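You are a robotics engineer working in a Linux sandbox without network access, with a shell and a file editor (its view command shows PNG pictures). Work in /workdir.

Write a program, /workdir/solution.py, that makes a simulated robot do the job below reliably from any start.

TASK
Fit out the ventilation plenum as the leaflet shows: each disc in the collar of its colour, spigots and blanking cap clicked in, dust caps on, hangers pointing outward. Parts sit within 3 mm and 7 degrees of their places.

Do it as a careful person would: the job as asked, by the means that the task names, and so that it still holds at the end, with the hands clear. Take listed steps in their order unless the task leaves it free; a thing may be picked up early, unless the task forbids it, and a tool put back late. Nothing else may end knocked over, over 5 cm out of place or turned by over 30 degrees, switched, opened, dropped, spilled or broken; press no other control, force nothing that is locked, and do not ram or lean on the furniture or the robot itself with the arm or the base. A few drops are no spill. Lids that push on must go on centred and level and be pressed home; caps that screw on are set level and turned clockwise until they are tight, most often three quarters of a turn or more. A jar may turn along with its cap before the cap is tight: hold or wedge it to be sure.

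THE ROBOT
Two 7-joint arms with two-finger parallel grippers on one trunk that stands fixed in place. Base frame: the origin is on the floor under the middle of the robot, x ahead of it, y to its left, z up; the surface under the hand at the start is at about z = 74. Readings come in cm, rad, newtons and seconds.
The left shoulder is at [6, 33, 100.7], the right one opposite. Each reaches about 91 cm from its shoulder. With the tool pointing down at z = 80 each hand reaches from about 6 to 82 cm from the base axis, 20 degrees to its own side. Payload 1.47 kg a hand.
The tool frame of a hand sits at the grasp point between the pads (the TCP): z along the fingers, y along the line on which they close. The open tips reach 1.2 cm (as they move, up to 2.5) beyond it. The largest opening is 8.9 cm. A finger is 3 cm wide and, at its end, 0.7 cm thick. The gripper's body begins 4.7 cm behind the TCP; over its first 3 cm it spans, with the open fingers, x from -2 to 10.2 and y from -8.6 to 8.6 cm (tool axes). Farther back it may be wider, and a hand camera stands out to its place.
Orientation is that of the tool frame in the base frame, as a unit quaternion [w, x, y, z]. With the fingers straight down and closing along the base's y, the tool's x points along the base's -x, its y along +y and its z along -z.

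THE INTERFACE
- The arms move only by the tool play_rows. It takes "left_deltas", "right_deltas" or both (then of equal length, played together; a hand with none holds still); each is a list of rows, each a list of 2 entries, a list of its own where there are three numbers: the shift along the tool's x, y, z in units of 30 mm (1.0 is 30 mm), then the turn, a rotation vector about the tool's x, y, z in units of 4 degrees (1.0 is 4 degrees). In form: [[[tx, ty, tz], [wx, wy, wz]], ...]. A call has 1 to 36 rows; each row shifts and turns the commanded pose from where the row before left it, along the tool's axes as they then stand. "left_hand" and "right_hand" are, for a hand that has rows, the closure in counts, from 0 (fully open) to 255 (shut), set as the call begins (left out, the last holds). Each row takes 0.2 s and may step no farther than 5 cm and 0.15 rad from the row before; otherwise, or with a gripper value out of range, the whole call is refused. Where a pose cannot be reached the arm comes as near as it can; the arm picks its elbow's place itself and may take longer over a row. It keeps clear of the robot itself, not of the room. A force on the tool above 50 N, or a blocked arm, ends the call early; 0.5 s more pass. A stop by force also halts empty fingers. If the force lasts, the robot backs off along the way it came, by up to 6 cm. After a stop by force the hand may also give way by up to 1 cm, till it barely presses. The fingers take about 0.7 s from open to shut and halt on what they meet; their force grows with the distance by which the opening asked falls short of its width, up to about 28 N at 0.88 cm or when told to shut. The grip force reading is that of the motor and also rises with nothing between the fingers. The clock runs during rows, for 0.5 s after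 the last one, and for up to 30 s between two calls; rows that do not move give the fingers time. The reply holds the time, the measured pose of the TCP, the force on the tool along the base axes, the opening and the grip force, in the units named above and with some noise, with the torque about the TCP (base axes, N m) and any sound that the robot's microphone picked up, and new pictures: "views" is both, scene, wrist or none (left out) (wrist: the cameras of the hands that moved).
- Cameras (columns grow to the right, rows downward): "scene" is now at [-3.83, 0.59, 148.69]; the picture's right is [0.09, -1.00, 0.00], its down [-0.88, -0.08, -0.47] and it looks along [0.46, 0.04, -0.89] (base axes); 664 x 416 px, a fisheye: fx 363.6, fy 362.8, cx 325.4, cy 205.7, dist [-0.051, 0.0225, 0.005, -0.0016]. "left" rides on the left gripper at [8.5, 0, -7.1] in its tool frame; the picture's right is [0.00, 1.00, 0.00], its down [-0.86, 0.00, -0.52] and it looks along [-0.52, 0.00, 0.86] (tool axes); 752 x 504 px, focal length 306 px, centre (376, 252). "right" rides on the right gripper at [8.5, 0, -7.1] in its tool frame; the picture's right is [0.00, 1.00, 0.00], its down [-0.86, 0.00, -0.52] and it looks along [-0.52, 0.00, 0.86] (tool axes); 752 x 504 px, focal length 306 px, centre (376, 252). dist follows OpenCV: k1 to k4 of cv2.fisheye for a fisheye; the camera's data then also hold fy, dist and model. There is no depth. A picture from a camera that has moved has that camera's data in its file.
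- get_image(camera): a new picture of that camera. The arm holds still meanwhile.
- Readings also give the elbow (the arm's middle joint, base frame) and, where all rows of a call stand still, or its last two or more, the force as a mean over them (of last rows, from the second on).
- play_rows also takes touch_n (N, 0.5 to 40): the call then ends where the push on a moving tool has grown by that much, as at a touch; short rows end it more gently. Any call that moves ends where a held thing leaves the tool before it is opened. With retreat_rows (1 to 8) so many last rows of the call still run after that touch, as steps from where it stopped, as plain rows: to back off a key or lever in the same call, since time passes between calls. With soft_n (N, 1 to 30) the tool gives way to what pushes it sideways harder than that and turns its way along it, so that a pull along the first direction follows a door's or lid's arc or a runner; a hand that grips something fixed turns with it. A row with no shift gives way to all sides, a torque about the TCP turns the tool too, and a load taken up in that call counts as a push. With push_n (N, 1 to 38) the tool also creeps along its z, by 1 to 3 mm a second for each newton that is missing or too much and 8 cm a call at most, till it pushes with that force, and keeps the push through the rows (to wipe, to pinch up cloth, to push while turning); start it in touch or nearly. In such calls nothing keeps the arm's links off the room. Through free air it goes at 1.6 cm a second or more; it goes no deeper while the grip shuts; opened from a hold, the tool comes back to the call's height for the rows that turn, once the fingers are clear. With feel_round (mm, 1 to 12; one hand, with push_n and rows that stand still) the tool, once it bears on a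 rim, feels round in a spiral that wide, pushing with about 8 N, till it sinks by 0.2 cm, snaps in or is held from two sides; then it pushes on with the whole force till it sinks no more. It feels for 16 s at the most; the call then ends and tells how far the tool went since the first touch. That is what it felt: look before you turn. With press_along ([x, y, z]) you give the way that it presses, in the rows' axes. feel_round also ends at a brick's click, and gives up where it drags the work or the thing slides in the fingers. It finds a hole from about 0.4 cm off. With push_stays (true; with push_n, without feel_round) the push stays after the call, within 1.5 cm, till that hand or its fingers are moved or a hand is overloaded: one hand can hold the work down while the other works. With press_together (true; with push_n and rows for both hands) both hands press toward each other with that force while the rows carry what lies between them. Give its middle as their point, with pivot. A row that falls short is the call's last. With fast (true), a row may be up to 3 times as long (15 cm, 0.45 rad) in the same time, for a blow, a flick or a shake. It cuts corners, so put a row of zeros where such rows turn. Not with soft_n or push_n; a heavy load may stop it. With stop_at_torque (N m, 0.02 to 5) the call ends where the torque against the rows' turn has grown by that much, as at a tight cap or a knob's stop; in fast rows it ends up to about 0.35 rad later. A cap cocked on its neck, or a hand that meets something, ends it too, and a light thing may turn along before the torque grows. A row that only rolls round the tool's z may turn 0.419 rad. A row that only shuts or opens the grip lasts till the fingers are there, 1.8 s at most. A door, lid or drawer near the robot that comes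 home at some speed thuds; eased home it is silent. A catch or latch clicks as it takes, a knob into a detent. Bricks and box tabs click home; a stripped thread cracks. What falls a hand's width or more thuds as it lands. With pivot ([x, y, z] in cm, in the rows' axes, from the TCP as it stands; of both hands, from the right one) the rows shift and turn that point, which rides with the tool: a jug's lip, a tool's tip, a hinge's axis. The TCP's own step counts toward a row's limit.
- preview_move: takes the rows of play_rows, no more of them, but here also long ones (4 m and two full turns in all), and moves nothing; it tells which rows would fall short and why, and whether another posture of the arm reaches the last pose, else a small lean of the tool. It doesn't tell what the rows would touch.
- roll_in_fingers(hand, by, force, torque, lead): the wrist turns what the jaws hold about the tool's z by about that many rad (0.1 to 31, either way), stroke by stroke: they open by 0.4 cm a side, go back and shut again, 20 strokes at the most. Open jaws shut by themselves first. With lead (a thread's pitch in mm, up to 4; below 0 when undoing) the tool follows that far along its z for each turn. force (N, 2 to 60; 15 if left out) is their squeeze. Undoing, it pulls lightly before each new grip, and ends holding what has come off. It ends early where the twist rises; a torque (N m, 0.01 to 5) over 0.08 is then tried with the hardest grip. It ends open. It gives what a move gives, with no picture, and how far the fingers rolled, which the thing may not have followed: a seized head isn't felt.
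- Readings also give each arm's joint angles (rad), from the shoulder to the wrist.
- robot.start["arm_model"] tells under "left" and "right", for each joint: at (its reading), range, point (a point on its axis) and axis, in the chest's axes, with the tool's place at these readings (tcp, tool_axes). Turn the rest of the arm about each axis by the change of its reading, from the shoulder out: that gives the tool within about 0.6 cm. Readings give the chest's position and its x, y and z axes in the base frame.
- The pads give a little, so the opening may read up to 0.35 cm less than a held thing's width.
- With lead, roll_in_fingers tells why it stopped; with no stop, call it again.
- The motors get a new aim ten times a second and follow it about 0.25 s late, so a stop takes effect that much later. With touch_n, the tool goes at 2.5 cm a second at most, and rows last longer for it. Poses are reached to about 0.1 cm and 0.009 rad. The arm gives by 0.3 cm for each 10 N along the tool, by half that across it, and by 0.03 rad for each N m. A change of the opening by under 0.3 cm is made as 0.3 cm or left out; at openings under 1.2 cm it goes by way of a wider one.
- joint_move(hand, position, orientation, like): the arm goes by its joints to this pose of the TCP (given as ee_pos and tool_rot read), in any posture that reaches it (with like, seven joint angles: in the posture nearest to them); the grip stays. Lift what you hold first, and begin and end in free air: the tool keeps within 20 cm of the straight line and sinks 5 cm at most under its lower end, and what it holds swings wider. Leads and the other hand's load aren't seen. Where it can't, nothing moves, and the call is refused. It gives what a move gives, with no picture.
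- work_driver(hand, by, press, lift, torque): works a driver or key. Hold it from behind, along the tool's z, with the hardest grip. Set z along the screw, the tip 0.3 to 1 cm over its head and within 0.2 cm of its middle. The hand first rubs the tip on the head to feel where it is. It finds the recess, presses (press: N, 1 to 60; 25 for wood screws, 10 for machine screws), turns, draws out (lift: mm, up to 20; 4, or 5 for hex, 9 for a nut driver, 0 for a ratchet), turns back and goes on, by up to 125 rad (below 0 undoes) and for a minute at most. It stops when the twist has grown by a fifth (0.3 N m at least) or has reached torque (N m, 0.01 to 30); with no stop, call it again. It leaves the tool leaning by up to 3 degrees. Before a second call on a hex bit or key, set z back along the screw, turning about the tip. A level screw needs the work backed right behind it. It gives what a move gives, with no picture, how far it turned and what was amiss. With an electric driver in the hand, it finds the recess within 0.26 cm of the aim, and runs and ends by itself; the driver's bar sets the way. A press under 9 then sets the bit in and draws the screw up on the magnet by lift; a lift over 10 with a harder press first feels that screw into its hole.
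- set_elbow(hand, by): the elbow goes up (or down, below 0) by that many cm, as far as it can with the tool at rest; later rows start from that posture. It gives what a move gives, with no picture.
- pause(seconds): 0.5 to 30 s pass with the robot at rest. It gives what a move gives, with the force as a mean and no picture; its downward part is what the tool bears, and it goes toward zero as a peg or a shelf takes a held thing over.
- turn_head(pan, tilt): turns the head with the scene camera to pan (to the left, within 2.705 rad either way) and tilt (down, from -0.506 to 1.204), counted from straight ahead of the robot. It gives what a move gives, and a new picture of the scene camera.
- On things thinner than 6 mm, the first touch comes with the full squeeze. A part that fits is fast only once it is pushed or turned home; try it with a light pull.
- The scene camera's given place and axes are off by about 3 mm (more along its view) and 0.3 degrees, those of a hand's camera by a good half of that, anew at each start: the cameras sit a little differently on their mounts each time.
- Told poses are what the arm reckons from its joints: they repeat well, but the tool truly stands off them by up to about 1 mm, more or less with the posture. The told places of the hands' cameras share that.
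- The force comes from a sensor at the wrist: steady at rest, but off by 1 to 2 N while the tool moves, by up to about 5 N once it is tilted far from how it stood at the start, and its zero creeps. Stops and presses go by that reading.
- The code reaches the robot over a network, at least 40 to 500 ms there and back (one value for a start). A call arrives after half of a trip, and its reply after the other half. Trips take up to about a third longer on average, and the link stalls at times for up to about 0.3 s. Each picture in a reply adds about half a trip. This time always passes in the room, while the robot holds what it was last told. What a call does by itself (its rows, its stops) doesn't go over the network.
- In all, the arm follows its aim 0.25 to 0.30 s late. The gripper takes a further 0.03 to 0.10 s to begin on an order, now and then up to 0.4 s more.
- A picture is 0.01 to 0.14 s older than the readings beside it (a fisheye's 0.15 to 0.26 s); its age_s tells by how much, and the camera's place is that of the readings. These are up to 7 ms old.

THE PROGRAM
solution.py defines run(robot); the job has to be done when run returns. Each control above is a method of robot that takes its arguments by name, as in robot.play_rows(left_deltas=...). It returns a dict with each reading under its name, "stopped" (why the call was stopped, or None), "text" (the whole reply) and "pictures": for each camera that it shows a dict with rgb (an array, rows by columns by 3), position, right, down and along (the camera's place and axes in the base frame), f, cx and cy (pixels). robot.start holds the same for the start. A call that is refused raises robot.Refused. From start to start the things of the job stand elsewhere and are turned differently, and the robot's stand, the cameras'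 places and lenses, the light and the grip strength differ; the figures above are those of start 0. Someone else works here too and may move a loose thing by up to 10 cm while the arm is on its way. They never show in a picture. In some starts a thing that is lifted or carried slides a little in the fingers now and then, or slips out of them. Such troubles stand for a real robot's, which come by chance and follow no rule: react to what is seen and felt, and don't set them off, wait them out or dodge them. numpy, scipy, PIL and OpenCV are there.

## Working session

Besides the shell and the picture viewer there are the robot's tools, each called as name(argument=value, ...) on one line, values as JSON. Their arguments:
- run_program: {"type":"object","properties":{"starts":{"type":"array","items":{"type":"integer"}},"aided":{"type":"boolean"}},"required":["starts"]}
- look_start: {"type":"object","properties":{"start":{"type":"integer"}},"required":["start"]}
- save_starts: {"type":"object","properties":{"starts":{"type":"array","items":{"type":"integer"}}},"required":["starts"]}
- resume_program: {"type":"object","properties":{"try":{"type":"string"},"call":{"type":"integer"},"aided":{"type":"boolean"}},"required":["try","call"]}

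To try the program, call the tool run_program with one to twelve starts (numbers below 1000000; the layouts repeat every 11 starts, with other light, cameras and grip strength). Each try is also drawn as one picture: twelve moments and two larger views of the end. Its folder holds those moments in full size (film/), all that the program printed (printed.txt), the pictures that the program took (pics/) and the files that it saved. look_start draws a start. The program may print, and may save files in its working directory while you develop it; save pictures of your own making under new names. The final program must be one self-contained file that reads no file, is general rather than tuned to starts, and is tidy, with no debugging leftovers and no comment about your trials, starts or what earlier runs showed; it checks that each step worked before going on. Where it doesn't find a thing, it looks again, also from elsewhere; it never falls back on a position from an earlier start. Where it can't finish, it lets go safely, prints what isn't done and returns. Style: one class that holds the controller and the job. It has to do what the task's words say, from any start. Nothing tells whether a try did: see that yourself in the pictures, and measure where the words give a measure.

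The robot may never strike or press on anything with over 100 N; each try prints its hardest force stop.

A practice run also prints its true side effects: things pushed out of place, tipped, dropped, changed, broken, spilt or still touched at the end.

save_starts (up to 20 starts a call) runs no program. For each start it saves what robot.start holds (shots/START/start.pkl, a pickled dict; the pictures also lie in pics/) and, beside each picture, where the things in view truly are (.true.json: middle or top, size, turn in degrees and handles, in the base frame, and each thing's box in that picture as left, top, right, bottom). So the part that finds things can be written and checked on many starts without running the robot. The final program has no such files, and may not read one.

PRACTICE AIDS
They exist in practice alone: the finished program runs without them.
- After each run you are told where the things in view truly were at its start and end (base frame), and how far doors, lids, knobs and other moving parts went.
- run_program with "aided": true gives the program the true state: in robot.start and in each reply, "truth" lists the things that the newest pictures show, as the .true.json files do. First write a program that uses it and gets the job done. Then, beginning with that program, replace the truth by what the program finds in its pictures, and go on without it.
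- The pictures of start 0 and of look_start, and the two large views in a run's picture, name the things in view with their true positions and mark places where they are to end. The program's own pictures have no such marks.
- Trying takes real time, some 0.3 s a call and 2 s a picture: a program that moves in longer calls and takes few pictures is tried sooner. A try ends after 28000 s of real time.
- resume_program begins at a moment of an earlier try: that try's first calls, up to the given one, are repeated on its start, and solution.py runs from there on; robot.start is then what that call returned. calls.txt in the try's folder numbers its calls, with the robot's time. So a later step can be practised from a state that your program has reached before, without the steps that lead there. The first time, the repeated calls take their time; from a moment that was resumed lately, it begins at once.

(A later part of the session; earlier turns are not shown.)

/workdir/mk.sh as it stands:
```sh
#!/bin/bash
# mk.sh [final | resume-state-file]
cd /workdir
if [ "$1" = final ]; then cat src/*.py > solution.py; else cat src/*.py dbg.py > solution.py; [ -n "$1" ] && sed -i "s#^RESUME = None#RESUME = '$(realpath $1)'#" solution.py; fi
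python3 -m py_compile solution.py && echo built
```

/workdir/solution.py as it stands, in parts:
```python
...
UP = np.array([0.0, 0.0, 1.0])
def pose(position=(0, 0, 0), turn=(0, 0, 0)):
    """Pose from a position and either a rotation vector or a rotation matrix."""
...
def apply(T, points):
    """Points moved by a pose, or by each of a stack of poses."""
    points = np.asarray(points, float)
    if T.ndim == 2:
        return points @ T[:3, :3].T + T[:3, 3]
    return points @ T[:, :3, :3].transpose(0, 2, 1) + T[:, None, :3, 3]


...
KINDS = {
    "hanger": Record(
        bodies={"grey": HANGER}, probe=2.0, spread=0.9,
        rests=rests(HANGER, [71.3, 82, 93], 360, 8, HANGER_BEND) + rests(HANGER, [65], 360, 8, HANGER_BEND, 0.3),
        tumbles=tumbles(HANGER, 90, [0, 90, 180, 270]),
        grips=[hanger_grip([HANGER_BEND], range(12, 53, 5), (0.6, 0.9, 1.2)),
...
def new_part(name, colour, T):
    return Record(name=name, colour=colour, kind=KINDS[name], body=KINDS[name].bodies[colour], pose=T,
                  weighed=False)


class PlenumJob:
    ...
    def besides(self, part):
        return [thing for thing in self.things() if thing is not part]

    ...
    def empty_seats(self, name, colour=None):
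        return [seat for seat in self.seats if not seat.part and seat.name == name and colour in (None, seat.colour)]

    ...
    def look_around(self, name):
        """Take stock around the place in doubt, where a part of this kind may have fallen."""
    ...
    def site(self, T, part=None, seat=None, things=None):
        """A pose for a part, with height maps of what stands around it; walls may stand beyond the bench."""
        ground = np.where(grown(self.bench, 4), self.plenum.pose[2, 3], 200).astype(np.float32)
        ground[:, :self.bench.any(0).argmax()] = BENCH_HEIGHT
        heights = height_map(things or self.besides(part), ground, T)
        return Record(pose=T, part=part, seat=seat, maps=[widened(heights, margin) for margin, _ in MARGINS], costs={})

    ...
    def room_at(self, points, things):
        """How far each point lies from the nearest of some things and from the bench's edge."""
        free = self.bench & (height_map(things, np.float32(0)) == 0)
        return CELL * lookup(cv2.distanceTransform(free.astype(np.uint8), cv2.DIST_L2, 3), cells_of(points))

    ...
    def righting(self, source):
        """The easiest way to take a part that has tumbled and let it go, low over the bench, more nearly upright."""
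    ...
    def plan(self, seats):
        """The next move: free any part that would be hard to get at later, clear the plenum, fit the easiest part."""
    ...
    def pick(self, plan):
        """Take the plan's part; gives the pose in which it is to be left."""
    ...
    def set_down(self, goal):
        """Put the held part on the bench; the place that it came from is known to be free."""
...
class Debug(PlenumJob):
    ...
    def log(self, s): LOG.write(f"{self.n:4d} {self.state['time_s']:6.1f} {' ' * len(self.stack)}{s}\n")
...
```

View /workdir/runs/017_start7/film.png

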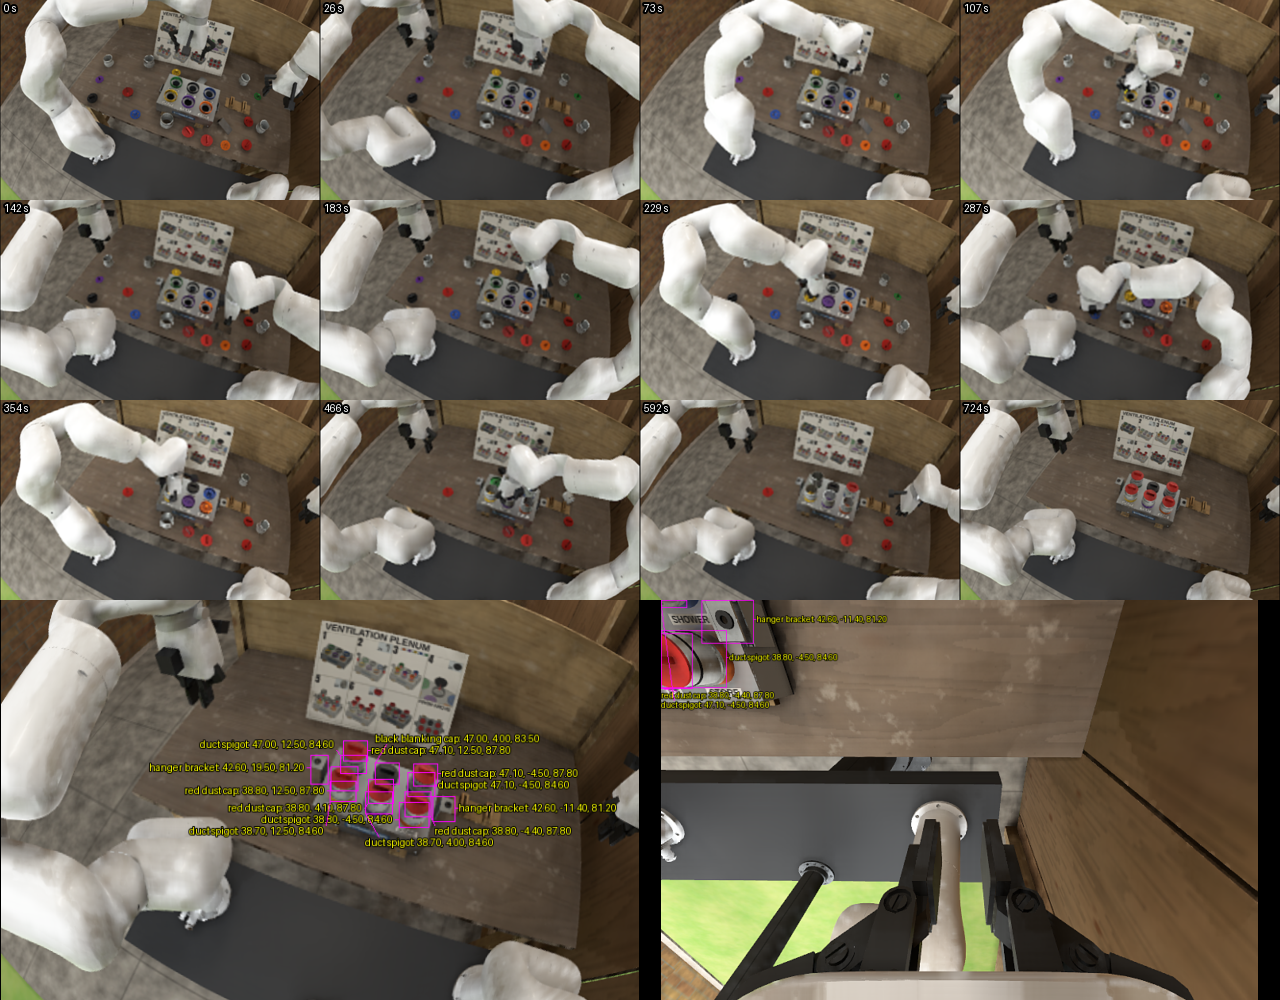

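```bash
cd /workdir && cat > exp_chaos.py <<'E'

# ======== experiment: set parts down tumbled before their step, to practise the recovery
_askew, WANT = askew, None
def askew(kind, T):
    if WANT is None: return _askew(kind, T)
    if np.ndim(WANT) == 0: return np.abs(_askew(kind, T) - WANT)
    return np.degrees(np.arccos(np.clip(T[..., 2, :3] @ WANT, -1, 1)))
_do_step = Debug.do_step
def do_step(self, name):
    global WANT
    rng = np.random.default_rng(int(abs(self.plenum.pose[1, 3]) * 10) + len(name))
    count = {'hanger': 2, 'disc': 2, 'blanking cap': 1, 'spigot': 2, 'dust cap': 3}[name]
    for k in range(count):
        try:
            if self.doubt is not None: self.look_around(name)
            loose = [p for p in self.parts if p.name == name and _askew(p.kind, p.pose) < 10]
            kind = KINDS[name]; grips = kind.grips
            for part in loose:
                WANT = [np.array([1., 0, 0]), np.array([0, 1., 0])][k] if name == 'hanger' else 150
                kind.grips = [None, *grips]
                if k == 1 and name != 'hanger':
                    spots = [s for s in (apply(self.plenum.pose, (x, y, 0)) for x in (-8, -4, 0, 4, 8) for y in (-19.5, 19.5)) if self.room_at(s, self.besides(part)) > 4]
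                    spots += [s for s in (apply(self.plenum.pose, (x, y, 0)) for x in (-14.5, 14.5) for y in (-5, 0, 5)) if self.room_at(s, self.besides(part)) > 4]
                    self.free_spots = lambda: [spots[i] for i in rng.permutation(len(spots))]
                try: plan = self.righting(self.site(part.pose, part))
                finally: WANT, kind.grips = None, grips; self.__dict__.pop('free_spots', None)
                if plan.cost < np.inf:
                    self.log(f'CHAOS {name}'); self.stack.append('chaos')
                    try: self.set_down(self.pick(plan))
                    finally: self.stack.pop()
                    break
        except self.setbacks as x: print('chaos setback', x)
        if self.held: self.set_down(self.held.part.pose)
    try: _do_step(self, name)
    except LookupError as x:
        print('GAVE UP', x); self.log(f'GAVE UP {x}')
        for seat in self.empty_seats(name): seat.part = new_part(seat.name, seat.colour, seat.pose)
Debug.do_step = do_step
E
./mk.sh && cat exp_chaos.py >> solution.py && python3 -m py_compile solution.py
```

```text
built
```

run_program(starts=[3,4,6], aided=true)

```text
start 3: the program ran to its end; ended at 1817 s after 803 calls; force stops 0; side effects: none; picture: runs/018_start3/film.png
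truly, at the start (base frame, cm): green restrictor disc middle [79.4, -46.5, 75.1], turned -71.0 degrees; red dust cap middle [48.5, 8.9, 75.6], turned 57.0 degrees; blue restrictor disc middle [77.4, 16.7, 75.1], turned 99.0 degrees; red dust cap middle [70.8, -46.2, 75.6], turned -3.0 degrees; yellow restrictor disc middle [53.7, 37.2, 75.1], turned 54.0 degrees; red dust cap middle [47.2, 23.8, 75.6], turned 71.0 degrees; purple restrictor disc middle [74.4, 49.4, 75.1], turned -167.0 degrees; red dust cap middle [57.8, 24.6, 75.6], turned -176.0 degrees; orange restrictor disc middle [58.9, -23.2, 75.1], turned 147.0 degrees; red dust cap middle [50.4, -43.8, 75.6], turned -17.0 degrees; hanger bracket middle [76.5, -33.9, 74.5], turned -156.0 degrees; hanger bracket middle [71.6, -17.0, 74.2], turned -174.0 degrees; duct spigot middle [69.6, 26.4, 76.7], turned 129.0 degrees; black blanking cap middle [49.3, 49.9, 75.6], turned -43.0 degrees; duct spigot middle [60.9, 50.3, 76.7], turned 157.0 degrees; duct spigot middle [78.8, -5.6, 76.7], turned -107.0 degrees
truly, at the end (base frame, cm): red dust cap middle [67.1, -9.4, 87.8], turned -90.0 degrees; red dust cap middle [67.1, 7.5, 87.8], turned 90.0 degrees; red dust cap middle [58.7, -0.9, 87.9], turned -86.0 degrees; red dust cap middle [58.8, 7.5, 87.8], turned 90.0 degrees; red dust cap middle [58.8, -9.5, 87.8], turned 90.0 degrees; hanger bracket middle [62.5, 14.5, 81.2], turned 90.0 degrees; hanger bracket middle [62.6, -16.5, 81.2], turned -90.0 degrees; duct spigot middle [58.7, 7.5, 84.6], turned -104.0 degrees; black blanking cap middle [67.1, -1.0, 83.5], turned -90.0 degrees; duct spigot middle [67.0, 7.5, 84.6], turned 174.0 degrees; duct spigot middle [58.8, -1.0, 84.7], turned -169.0 degrees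; duct spigot middle [67.1, -9.5, 84.6], turned 27.0 degrees; duct spigot middle [58.8, -9.5, 84.6], turned -14.0 degrees
hanger: something lies where the part was to go
disc: there is no room for the fingers
disc: there is no room for the fingers
disc: there is no room for the fingers
disc: there is no room for the fingers
disc: there is no room for the fingers
disc: there is no room for the fingers
chaos setback the arm falls short
dust cap: there is no room for the fingers
dust cap: there is no room for the fingers
dust cap: there is no room for the fingers
dust cap: the part is not where it was
dust cap: there is no room for the fingers
dust cap: there is no room for the fingers
The plenum is fitted out.
t 1816.8 calls 803 cpu 443 MB 154

start 4: the program ran to its end; ended at 1979 s after 795 calls; force stops 4, the hardest at 78 N; side effects: none; picture: runs/018_start4/film.png
truly, at the start (base frame, cm): green restrictor disc middle [32.7, -8.5, 75.1], turned -67.0 degrees; red dust cap middle [29.8, 6.6, 75.6], turned -136.0 degrees; blue restrictor disc middle [63.8, 20.3, 75.1], turned -116.0 degrees; red dust cap middle [44.4, -16.5, 75.6], turned 161.0 degrees; yellow restrictor disc middle [55.9, 29.4, 75.1], turned -88.0 degrees; red dust cap middle [41.3, 29.3, 75.6], turned -105.0 degrees; purple restrictor disc middle [71.1, 39.8, 75.1], turned -153.0 degrees; red dust cap middle [49.3, 48.9, 75.6], turned -20.0 degrees; orange restrictor disc middle [64.6, 11.3, 75.1], turned -164.0 degrees; red dust cap middle [35.3, -33.1, 75.6], turned -5.0 degrees; hanger bracket middle [67.1, -27.6, 74.2], turned 127.0 degrees; hanger bracket middle [36.1, -22.7, 74.2], turned 80.0 degrees; duct spigot middle [44.9, 39.2, 76.7], turned 47.0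 degrees; black blanking cap middle [35.5, 57.3, 75.6], turned -95.0 degrees; duct spigot middle [34.5, 44.0, 76.7], turned 179.0 degrees; duct spigot middle [31.5, 17.8, 76.7], turned 50.0 degrees
truly, at the end (base frame, cm): red dust cap middle [34.7, -13.8, 75.6], turned -156.0 degrees; red dust cap middle [43.8, 9.1, 87.8], turned -90.0 degrees; red dust cap middle [43.8, 0.4, 87.8], turned 90.0 degrees; red dust cap middle [52.1, 0.4, 87.8], turned -90.0 degrees; red dust cap middle [46.1, -27.8, 75.6], turned -61.0 degrees; hanger bracket middle [47.6, -6.5, 81.2], turned -90.0 degrees; hanger bracket middle [47.5, 24.4, 81.2], turned 90.0 degrees; duct spigot middle [52.1, 0.5, 84.6], turned 65.0 degrees; black blanking cap middle [52.0, 9.0, 83.5], turned 90.0 degrees; duct spigot middle [52.0, 17.5, 84.6], turned 86.0 degrees; duct spigot middle [43.8, 17.5, 84.6], turned -101.0 degrees; duct spigot middle [43.8, 9.0, 84.6], turned 94.0 degrees; duct spigot middle [43.8, 0.5, 84.6], turned 160.0 degrees
chaos setback the fingers missed the part
chaos setback the arm falls short
disc: there is no room for the fingers
disc: there is no room for the fingers
disc: there is no room for the fingers
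disc: there is no room for the fingers
disc: the part is not where it was
disc: the part is not where it was
disc: the part is not where it was
disc: the part is not where it was
chaos setback there is no room for the fingers
dust cap: the arm falls short
dust cap: the arm falls short
dust cap: the arm falls short
dust cap: the arm falls short
dust cap: the arm falls short
dust cap: the arm falls short
dust cap: the arm falls short
dust cap: the arm falls short
dust cap: something is in the fingers' way
dust cap: stopped in row 4 (right hand): the force on the tool passed its limit at 50 N (the readings are from after the stop) (hand on the other arm); the commanded pose is now the measured one
dust cap: the arm falls short
dust cap: the arm falls short
dust cap: the arm falls short
dust cap: the arm falls short
dust cap: stopped in row 14 (left hand): the arm was blocked (hand on the other arm); the commanded pose is now the measured one
dust cap: stopped in row 7 (left hand): the force on the tool passed its limit at 78 N (the readings are from after the stop) (hand on the other arm); the commanded pose is now the measured one
dust cap: stopped in row 3 (right hand): the force on the tool passed its limit at 51 N (the readings are from after the stop) (hand on the other arm); the commanded pose is now the measured one
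GAVE UP no way was found to fit a dust cap
The plenum is fitted out.
t 1978.7 calls 795 cpu 526 MB 153

start 6: the program ran to its end; ended at 1409 s after 663 calls; force stops 0; side effects: none; picture: runs/018_start6/film.png
truly, at the start (base frame, cm): green restrictor disc middle [53.2, -27.4, 75.1], turned -81.0 degrees; red dust cap middle [66.0, 5.8, 75.6], turned 0.0 degrees; blue restrictor disc middle [60.0, 25.7, 75.1], turned -124.0 degrees; red dust cap middle [42.0, -23.4, 75.6], turned -178.0 degrees; yellow restrictor disc middle [72.4, 47.5, 75.1], turned -167.0 degrees; red dust cap middle [45.1, 24.3, 75.6], turned 114.0 degrees; purple restrictor disc middle [46.6, 36.3, 75.1], turned 20.0 degrees; red dust cap middle [59.5, 38.2, 75.6], turned 103.0 degrees; orange restrictor disc middle [38.0, -11.4, 75.1], turned 88.0 degrees; red dust cap middle [52.9, -35.7, 75.6], turned -60.0 degrees; hanger bracket middle [55.5, -14.7, 74.5], turned -1.0 degrees; hanger bracket middle [43.2, -18.4, 74.9], turned 94.0 degrees; duct spigot middle [68.7, 17.6, 76.7], turned -11.0 degrees; black blanking cap middle [42.0, 46.1, 75.6], turned 105.0 degrees; duct spigot middle [73.6, 29.9, 76.7], turned -152.0 degrees; duct spigot middle [35.1, 1.3, 76.7], turned -60.0 degrees
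truly, at the end (base frame, cm): red dust cap middle [48.8, 3.9, 87.8], turned -90.0 degrees; red dust cap middle [57.1, 12.5, 87.8], turned 90.0 degrees; red dust cap middle [48.8, 12.5, 87.8], turned -90.0 degrees; red dust cap middle [48.8, -4.5, 87.8], turned 90.0 degrees; red dust cap middle [57.1, -4.4, 87.8], turned -90.0 degrees; hanger bracket middle [52.6, 19.5, 81.2], turned 90.0 degrees; hanger bracket middle [52.6, -11.5, 81.2], turned -90.0 degrees; duct spigot middle [57.0, 12.5, 84.6], turned 18.0 degrees; black blanking cap middle [57.0, 4.0, 83.5], turned -90.0 degrees; duct spigot middle [48.8, -4.5, 84.6], turned 160.0 degrees; duct spigot middle [48.7, 4.0, 84.6], turned -131.0 degrees; duct spigot middle [48.7, 12.5, 84.6], turned -115.0 degrees; duct spigot middle [57.1, -4.5, 84.6], turned 177.0 degrees
disc: the part is not where it was
disc: there is no room for the fingers
disc: the arm falls short
disc: the arm falls short
disc: the arm falls short
disc: there is no room for the fingers
disc: there is no room for the fingers
The plenum is fitted out.
t 1409.3 calls 663 cpu 263 MB 151
```

```bash
cd /workdir; ls; ls runs; wc -l src/*; cat mk.sh; cat sm.py; cat dbg.py; cat exp_chaos.py
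```

```text
__pycache__
base.py
bench.py
cal0.pkl
cal0L.npy
dbg.py
dv.py
e1.py
e2.py
e3.py
e4.py
e5.py
e6.py
e7.py
e8.py
ed.py
exp.py
exp_chaos.py
exp_drop.py
fall.py
held.py
kin.py
lib.py
mg.py
mk.sh
mont.py
o0.txt
o1.txt
pics
runs
shots
sm.py
solution.py
src
src_v1
src_v2
src_v3
src_v4
start0
t1.py
t10.py
t11.py
t12.py
t13.py
t14.py
t2.py
t3.py
t4.py
t5.py
t6.py
t7.py
t8.py
t9.py
tplan.py
ttumble.py
u1.py
u10.py
u11.py
u12.py
u13.py
u14.py
u15.py
u2.py
u3.py
u4.py
u5.py
u6.py
u7.py
u8.py
u9.py
v
v.png
v0.png
v1.png
w0.pkl
w1.pkl
w10.pkl
w2.pkl
w3.pkl
w4.pkl
w5.pkl
w6.pkl
w7.pkl
w8.pkl
w9.pkl
002_start1
003_start0
004_start0
005_start0
005_start1
005_start10
005_start2
005_start3
005_start4
005_start5
005_start6
005_start7
005_start8
005_start9
006_start0
007_start4
007_start5
008_start4
009_start1
009_start10
009_start2
009_start3
009_start6
009_start9
010_start2
011_start2
012_start2
013_start2
014_start2
015_start0
015_start1
015_start2
015_start7
015_start8
016_start4
016_start5
016_start6
017_start7
018_start3
018_start4
018_start6
  100 src/00_head.py
  272 src/10_shapes.py
  272 src/20_vision.py
  207 src/30_maps.py
   92 src/40_arm.py
  665 src/50_job.py
 1608 total
#!/bin/bash
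# mk.sh [final | resume-state-file]
cd /workdir
if [ "$1" = final ]; then cat src/*.py > solution.py; else cat src/*.py dbg.py > solution.py; [ -n "$1" ] && sed -i "s#^RESUME = None#RESUME = '$(realpath $1)'#" solution.py; fi
python3 -m py_compile solution.py && echo built
import sys,re
for d in sys.argv[1:]:
    print('==',d);line=''
    for l in open(d+'/log.txt'):
        s=l[12:].strip();n=l[:4].strip()
        if s.startswith('pick('):
            print(line);m=re.search(r'plan\((\S+) (\w)\w+ (\w+ [\w ]+?) \((\S+?),(\S+?),.*-> \((\S+?),(\S+?),.*\) (\w+) w(\S+) lean (\d+)',s);g=m.groups();line=f"{n} {g[1]} {g[2]} c{g[0]} ({float(g[3]):.0f},{float(g[4]):.0f}) {g[7] if g[7]=='VIA' else ''} L{g[9]}"
        elif s.startswith('fit'): line+=' s'+s.split('sup ')[1][1:]
        elif s.startswith('drag('): print(line);line=n+' '+s[:110]
        elif 'SLIDE err' in s:
            m=re.search(r'err \[(.*)\] yaw (\S+) tilt (\S+)',s);e=[round(float(x)*10,1) for x in m.group(1).split()];line+=f" prior{e}".replace(', ',',') if 2.5<max(map(abs,e))<40 else ''
        elif 'TRUE err' in s:
            m=re.search(r'TRUE err \[(.*)\] yaw (\S+) tilt (\S+)',s);e=[round(float(x)*10) for x in m.group(1).split()];line+='' if max(map(abs,e))>40 else f" {'H' if 'in_hand' in s else 'E'}{e}".replace(', ',',')+(f'y{m.group(2)}' if 'spig' not in line else '')+(f't{m.group(3)}' if m.group(3) not in('0.0/0',) else '')
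        elif s.startswith('!!'): line+=' '+s[:90]
        elif 'feel_round' in s: line+=' FEEL'+(re.search(r'touch: (\[.*?\])',s) or [0,''])[1]
        elif 'push_n=3' in s: line+=' P'+('!' if 'snap' in s else '?')
        elif s.startswith(('look_around','search_bench','put_aside','is_fast','recover','= is_fast')): line+=' '+s[:30]
        elif 'limit at' in s or 'REFUSED' in s or 'blocked' in s: line+=' <<'+s[-100:]+'>>'
    print(line)


# ======== development only
import pickle, time, os, traceback, resource
np.set_printoptions(precision=2, suppress=True, linewidth=200)
RESUME = None
def yaw_of(T): return math.degrees(math.atan2(T[1, 0], T[0, 0]))
def fmt(T): return f"({T[0,3]:.2f},{T[1,3]:.2f},{T[2,3]:.2f} y{yaw_of(T):.0f} t{tilt_of(T):.1f})"
def brief(x):
    if isinstance(x, np.ndarray): return fmt(x) if x.shape == (4, 4) else str(np.round(x, 2)) if x.size < 8 else f'arr{x.shape}'
    if isinstance(x, Record):
        if hasattr(x, 'moves'): return f'drag({x.cost:.1f} {x.hand} {fmt(x.source.pose)} -> {fmt(x.moves[-1] @ x.source.pose)})'
        if hasattr(x, 'cost'): return f"plan({x.cost:.1f}" + (f" {x.hand} {x.source.part.colour} {x.source.part.name} {fmt(x.source.pose)} -> {fmt(x.goal)} {'seat' if x.target.seat else 'VIA'} w{x.grip.width} lean {180-tilt_of(x.source.pose@x.grasp):.0f})" if hasattr(x, 'hand') else ')')
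        if hasattr(x, 'name'): return f"{x.colour} {x.name} {fmt(x.pose)}"
        return 'rec'
    if isinstance(x, (list, tuple)): return f'[{len(x)}]'
    if isinstance(x, float): return f'{x:.2f}'
    return str(x)[:60]
_fit = fit
LOG = open('log.txt', 'w', buffering=1)
def fit(views, body, T, slack, *a, **k):
    Q, s = _fit(views, body, T, slack, *a, **k)
    if JOB.stack and JOB.stack[-1] not in ('take_stock', 'find_workplace'): JOB.log(f'fit {fmt(T)} -> {fmt(Q)} sup {s:.2f}')
    return Q, s
class Debug(PlenumJob):
    n, stack, truth = 0, [], None
    def log(self, s): LOG.write(f"{self.n:4d} {self.state['time_s']:6.1f} {' ' * len(self.stack)}{s}\n")
    def call(self, control, **arguments):
        opts = ' '.join(f'{k}={brief(v)}' for k, v in arguments.items() if k not in ('fast', 'press_along', 'orientation', 'like', 'hand', 'position'))
        try: r = super().call(control, **arguments)
        except self.robot.Refused as x:
            self.log(f'. {control} {opts} REFUSED {x}'); raise
        self.n += 1
        extra = ' | '.join(l[:150] for l in r['text'].splitlines() if l.startswith(('heard', 'stopped', 'the ', 'row ')) or 'short' in l)
        if 'truth' in r and control == 'get_image': self.truth = r['truth']
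        if control == 'get_image':
            pickle.dump(dict(n=self.n, hand=self.hand, tool=self.tool(), opening=self.reading('grip_width'), mounts=self.mounts, levels=self.bench_levels, truth=r.get('truth'), stack=list(self.stack),
                             pic={k: v for k, v in r['pictures'][arguments['camera']].items() if k != 'rgb'}, plenum=self.plenum and self.plenum.pose,
                             held=self.held and (self.held.part.name, self.held.in_hand), things=[(getattr(t, 'name', None), t.pose) for t in self.things()]), META); META.flush()
        self.log(f". {control[:4]} {opts.replace('_deltas','')} > {self.hand[0]} {self.tool()[:3,3]} F{self.reading('contact_force')} w{self.reading('grip_width')}" + (f" q{np.round(self.reading('joint angles'),1)} e{np.round(self.reading('elbow'))}" if arguments.get('fast') else '') + f" {extra}")
        return r
    def true_of(self, name, T):
        body = list(KINDS[name].bodies.values())[0]; mid = body.middle if name != 'hanger' else np.array([1.5, 0, 4.25]); c = apply(T, mid)
        ts = [t for t in self.truth or [] if name in t['name']]
        if not ts: return ''
        t = min(ts, key=lambda t: np.linalg.norm(c - t['centre'])); per = {'hanger': 360, 'disc': 60, 'spigot': 15}.get(name, 180)
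        return f"TRUE err {c - t['centre']} yaw {(yaw_of(T) - t['yaw'] + per / 2) % per - per / 2:.1f} tilt {tilt_of(T):.1f}/{t['tilt']}"
    def after(self, m, a, out):
        if m == 'locate': self.log(self.true_of(a[0].name, a[0].pose))
        if m == 'measure_held': self.log(f'in_hand {self.held.in_hand[:3,3]} ' + self.true_of(self.held.part.name, a[0].tool @ self.held.in_hand))
        if m == 'sits': self.log(self.true_of(a[0].name, a[0].pose) + f' col {coloured(a[1], a[0], self.things()):.2f}')
        if m == 'take_stock': self.log(f'parts {len(self.parts)} ' + '; '.join(brief(p) for p in self.parts if lookup(a[1], cells_of(middle_of(p)))))
        if m == 'find_workplace': self.log('fixtures ' + ' '.join(fmt(f.pose) for f in self.fixtures))
        if m in ('find_workplace', 'insert', 'set_down', 'look_around'):
            def strip(p): return p and Record(name=p.name, colour=p.colour, pose=p.pose)
            pickle.dump(dict(n=self.n, arms=self.arms, mounts=self.mounts, hand=self.hand, bench=np.packbits(self.bench), levels=self.bench_levels, fixtures=self.fixtures, parts=[strip(p) for p in self.parts],
                             seats=[Record(**{**vars(s), 'part': strip(s.part)}) for s in self.seats]), open(f'state_{self.n}.pkl', 'wb'))
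    def find_workplace(self):
        if not RESUME: return super().find_workplace()
        D = pickle.load(open(RESUME, 'rb'))
        def dress(p): return p and new_part(p.name, p.colour, p.pose)
        self.n, self.arms, self.mounts, self.hand, self.bench_levels, self.fixtures = (D[k] for k in ('n', 'arms', 'mounts', 'hand', 'levels', 'fixtures'))
        self.bench = np.unpackbits(D['bench']).reshape(MAP_SIZE) > 0; self.fixtures = [Record(body=b, pose=f.pose) for b, f in zip((PLENUM, LEAFLET_ROOM, RACK), self.fixtures)]; self.plenum = self.fixtures[0]; self.parts = [dress(p) for p in D['parts']]; self.seats = D['seats']
        for s in self.seats: s.part = dress(s.part)
        self.doubt = D.get('doubt')
def wrap(m):
    f = getattr(Debug, m)
    def g(self, *a, **k):
        if m == 'measure_held': self.log('prior ' + self.true_of(self.held.part.name, a[0].tool @ self.held.in_hand).replace('TRUE', 'SLIDE'))
        self.log(f"{m}({', '.join(map(brief, a))})"); self.stack.append(m); t0 = time.process_time()
        try: out = f(self, *a, **k)
        except Exception as x:
            self.stack.pop(); self.log(f'!! {m}: {x!r}'); raise
        self.stack.pop(); dt = time.process_time() - t0
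        if out is not None and not isinstance(out, list) or dt > 3: self.log(f'= {m}: {brief(out)} cpu {dt:.1f}')
        self.after(m, a, out)
        return out
    setattr(Debug, m, g)
for m in '''park find_workplace take_stock look_around views_of_bench righting way_out detour plan locate pick measure_held let_go set_down line_up enter press_home insert sits do_step
 drag recover inspect review reseat free_hand'''.split():
    if hasattr(Debug, m): wrap(m)
def run(robot):
    global JOB, META
    META = open('meta.pkl', 'wb'); JOB = Debug(robot)
    try: JOB.run()
    except Exception: print(traceback.format_exc()[-1500:])
    print('t', JOB.state['time_s'], 'calls', JOB.n, 'cpu', round(time.process_time()), 'MB', resource.getrusage(0).ru_maxrss // 1024)

# ======== experiment: set parts down tumbled before their step, to practise the recovery
_askew, WANT = askew, None
def askew(kind, T):
    if WANT is None: return _askew(kind, T)
    if np.ndim(WANT) == 0: return np.abs(_askew(kind, T) - WANT)
    return np.degrees(np.arccos(np.clip(T[..., 2, :3] @ WANT, -1, 1)))
_do_step = Debug.do_step
def do_step(self, name):
    global WANT
    rng = np.random.default_rng(int(abs(self.plenum.pose[1, 3]) * 10) + len(name))
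    count = {'hanger': 2, 'disc': 2, 'blanking cap': 1, 'spigot': 2, 'dust cap': 3}[name]
    for k in range(count):
        try:
            if self.doubt is not None: self.look_around(name)
            loose = [p for p in self.parts if p.name == name and _askew(p.kind, p.pose) < 10]
            kind = KINDS[name]; grips = kind.grips
            for part in loose:
                WANT = [np.array([1., 0, 0]), np.array([0, 1., 0])][k] if name == 'hanger' else 150
                kind.grips = [None, *grips]
                if k == 1 and name != 'hanger':
                    spots = [s for s in (apply(self.plenum.pose, (x, y, 0)) for x in (-8, -4, 0, 4, 8) for y in (-19.5, 19.5)) if self.room_at(s, self.besides(part)) > 4]
                    spots += [s for s in (apply(self.plenum.pose, (x, y, 0)) for x in (-14.5, 14.5) for y in (-5, 0, 5)) if self.room_at(s, self.besides(part)) > 4]
                    self.free_spots = lambda: [spots[i] for i in rng.permutation(len(spots))]
                try: plan = self.righting(self.site(part.pose, part))
                finally: WANT, kind.grips = None, grips; self.__dict__.pop('free_spots', None)
                if plan.cost < np.inf:
                    self.log(f'CHAOS {name}'); self.stack.append('chaos')
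                    try: self.set_down(self.pick(plan))
                    finally: self.stack.pop()
                    break
        except self.setbacks as x: print('chaos setback', x)
        if self.held: self.set_down(self.held.part.pose)
    try: _do_step(self, name)
    except LookupError as x:
        print('GAVE UP', x); self.log(f'GAVE UP {x}')
        for seat in self.empty_seats(name): seat.part = new_part(seat.name, seat.colour, seat.pose)
Debug.do_step = do_step
```

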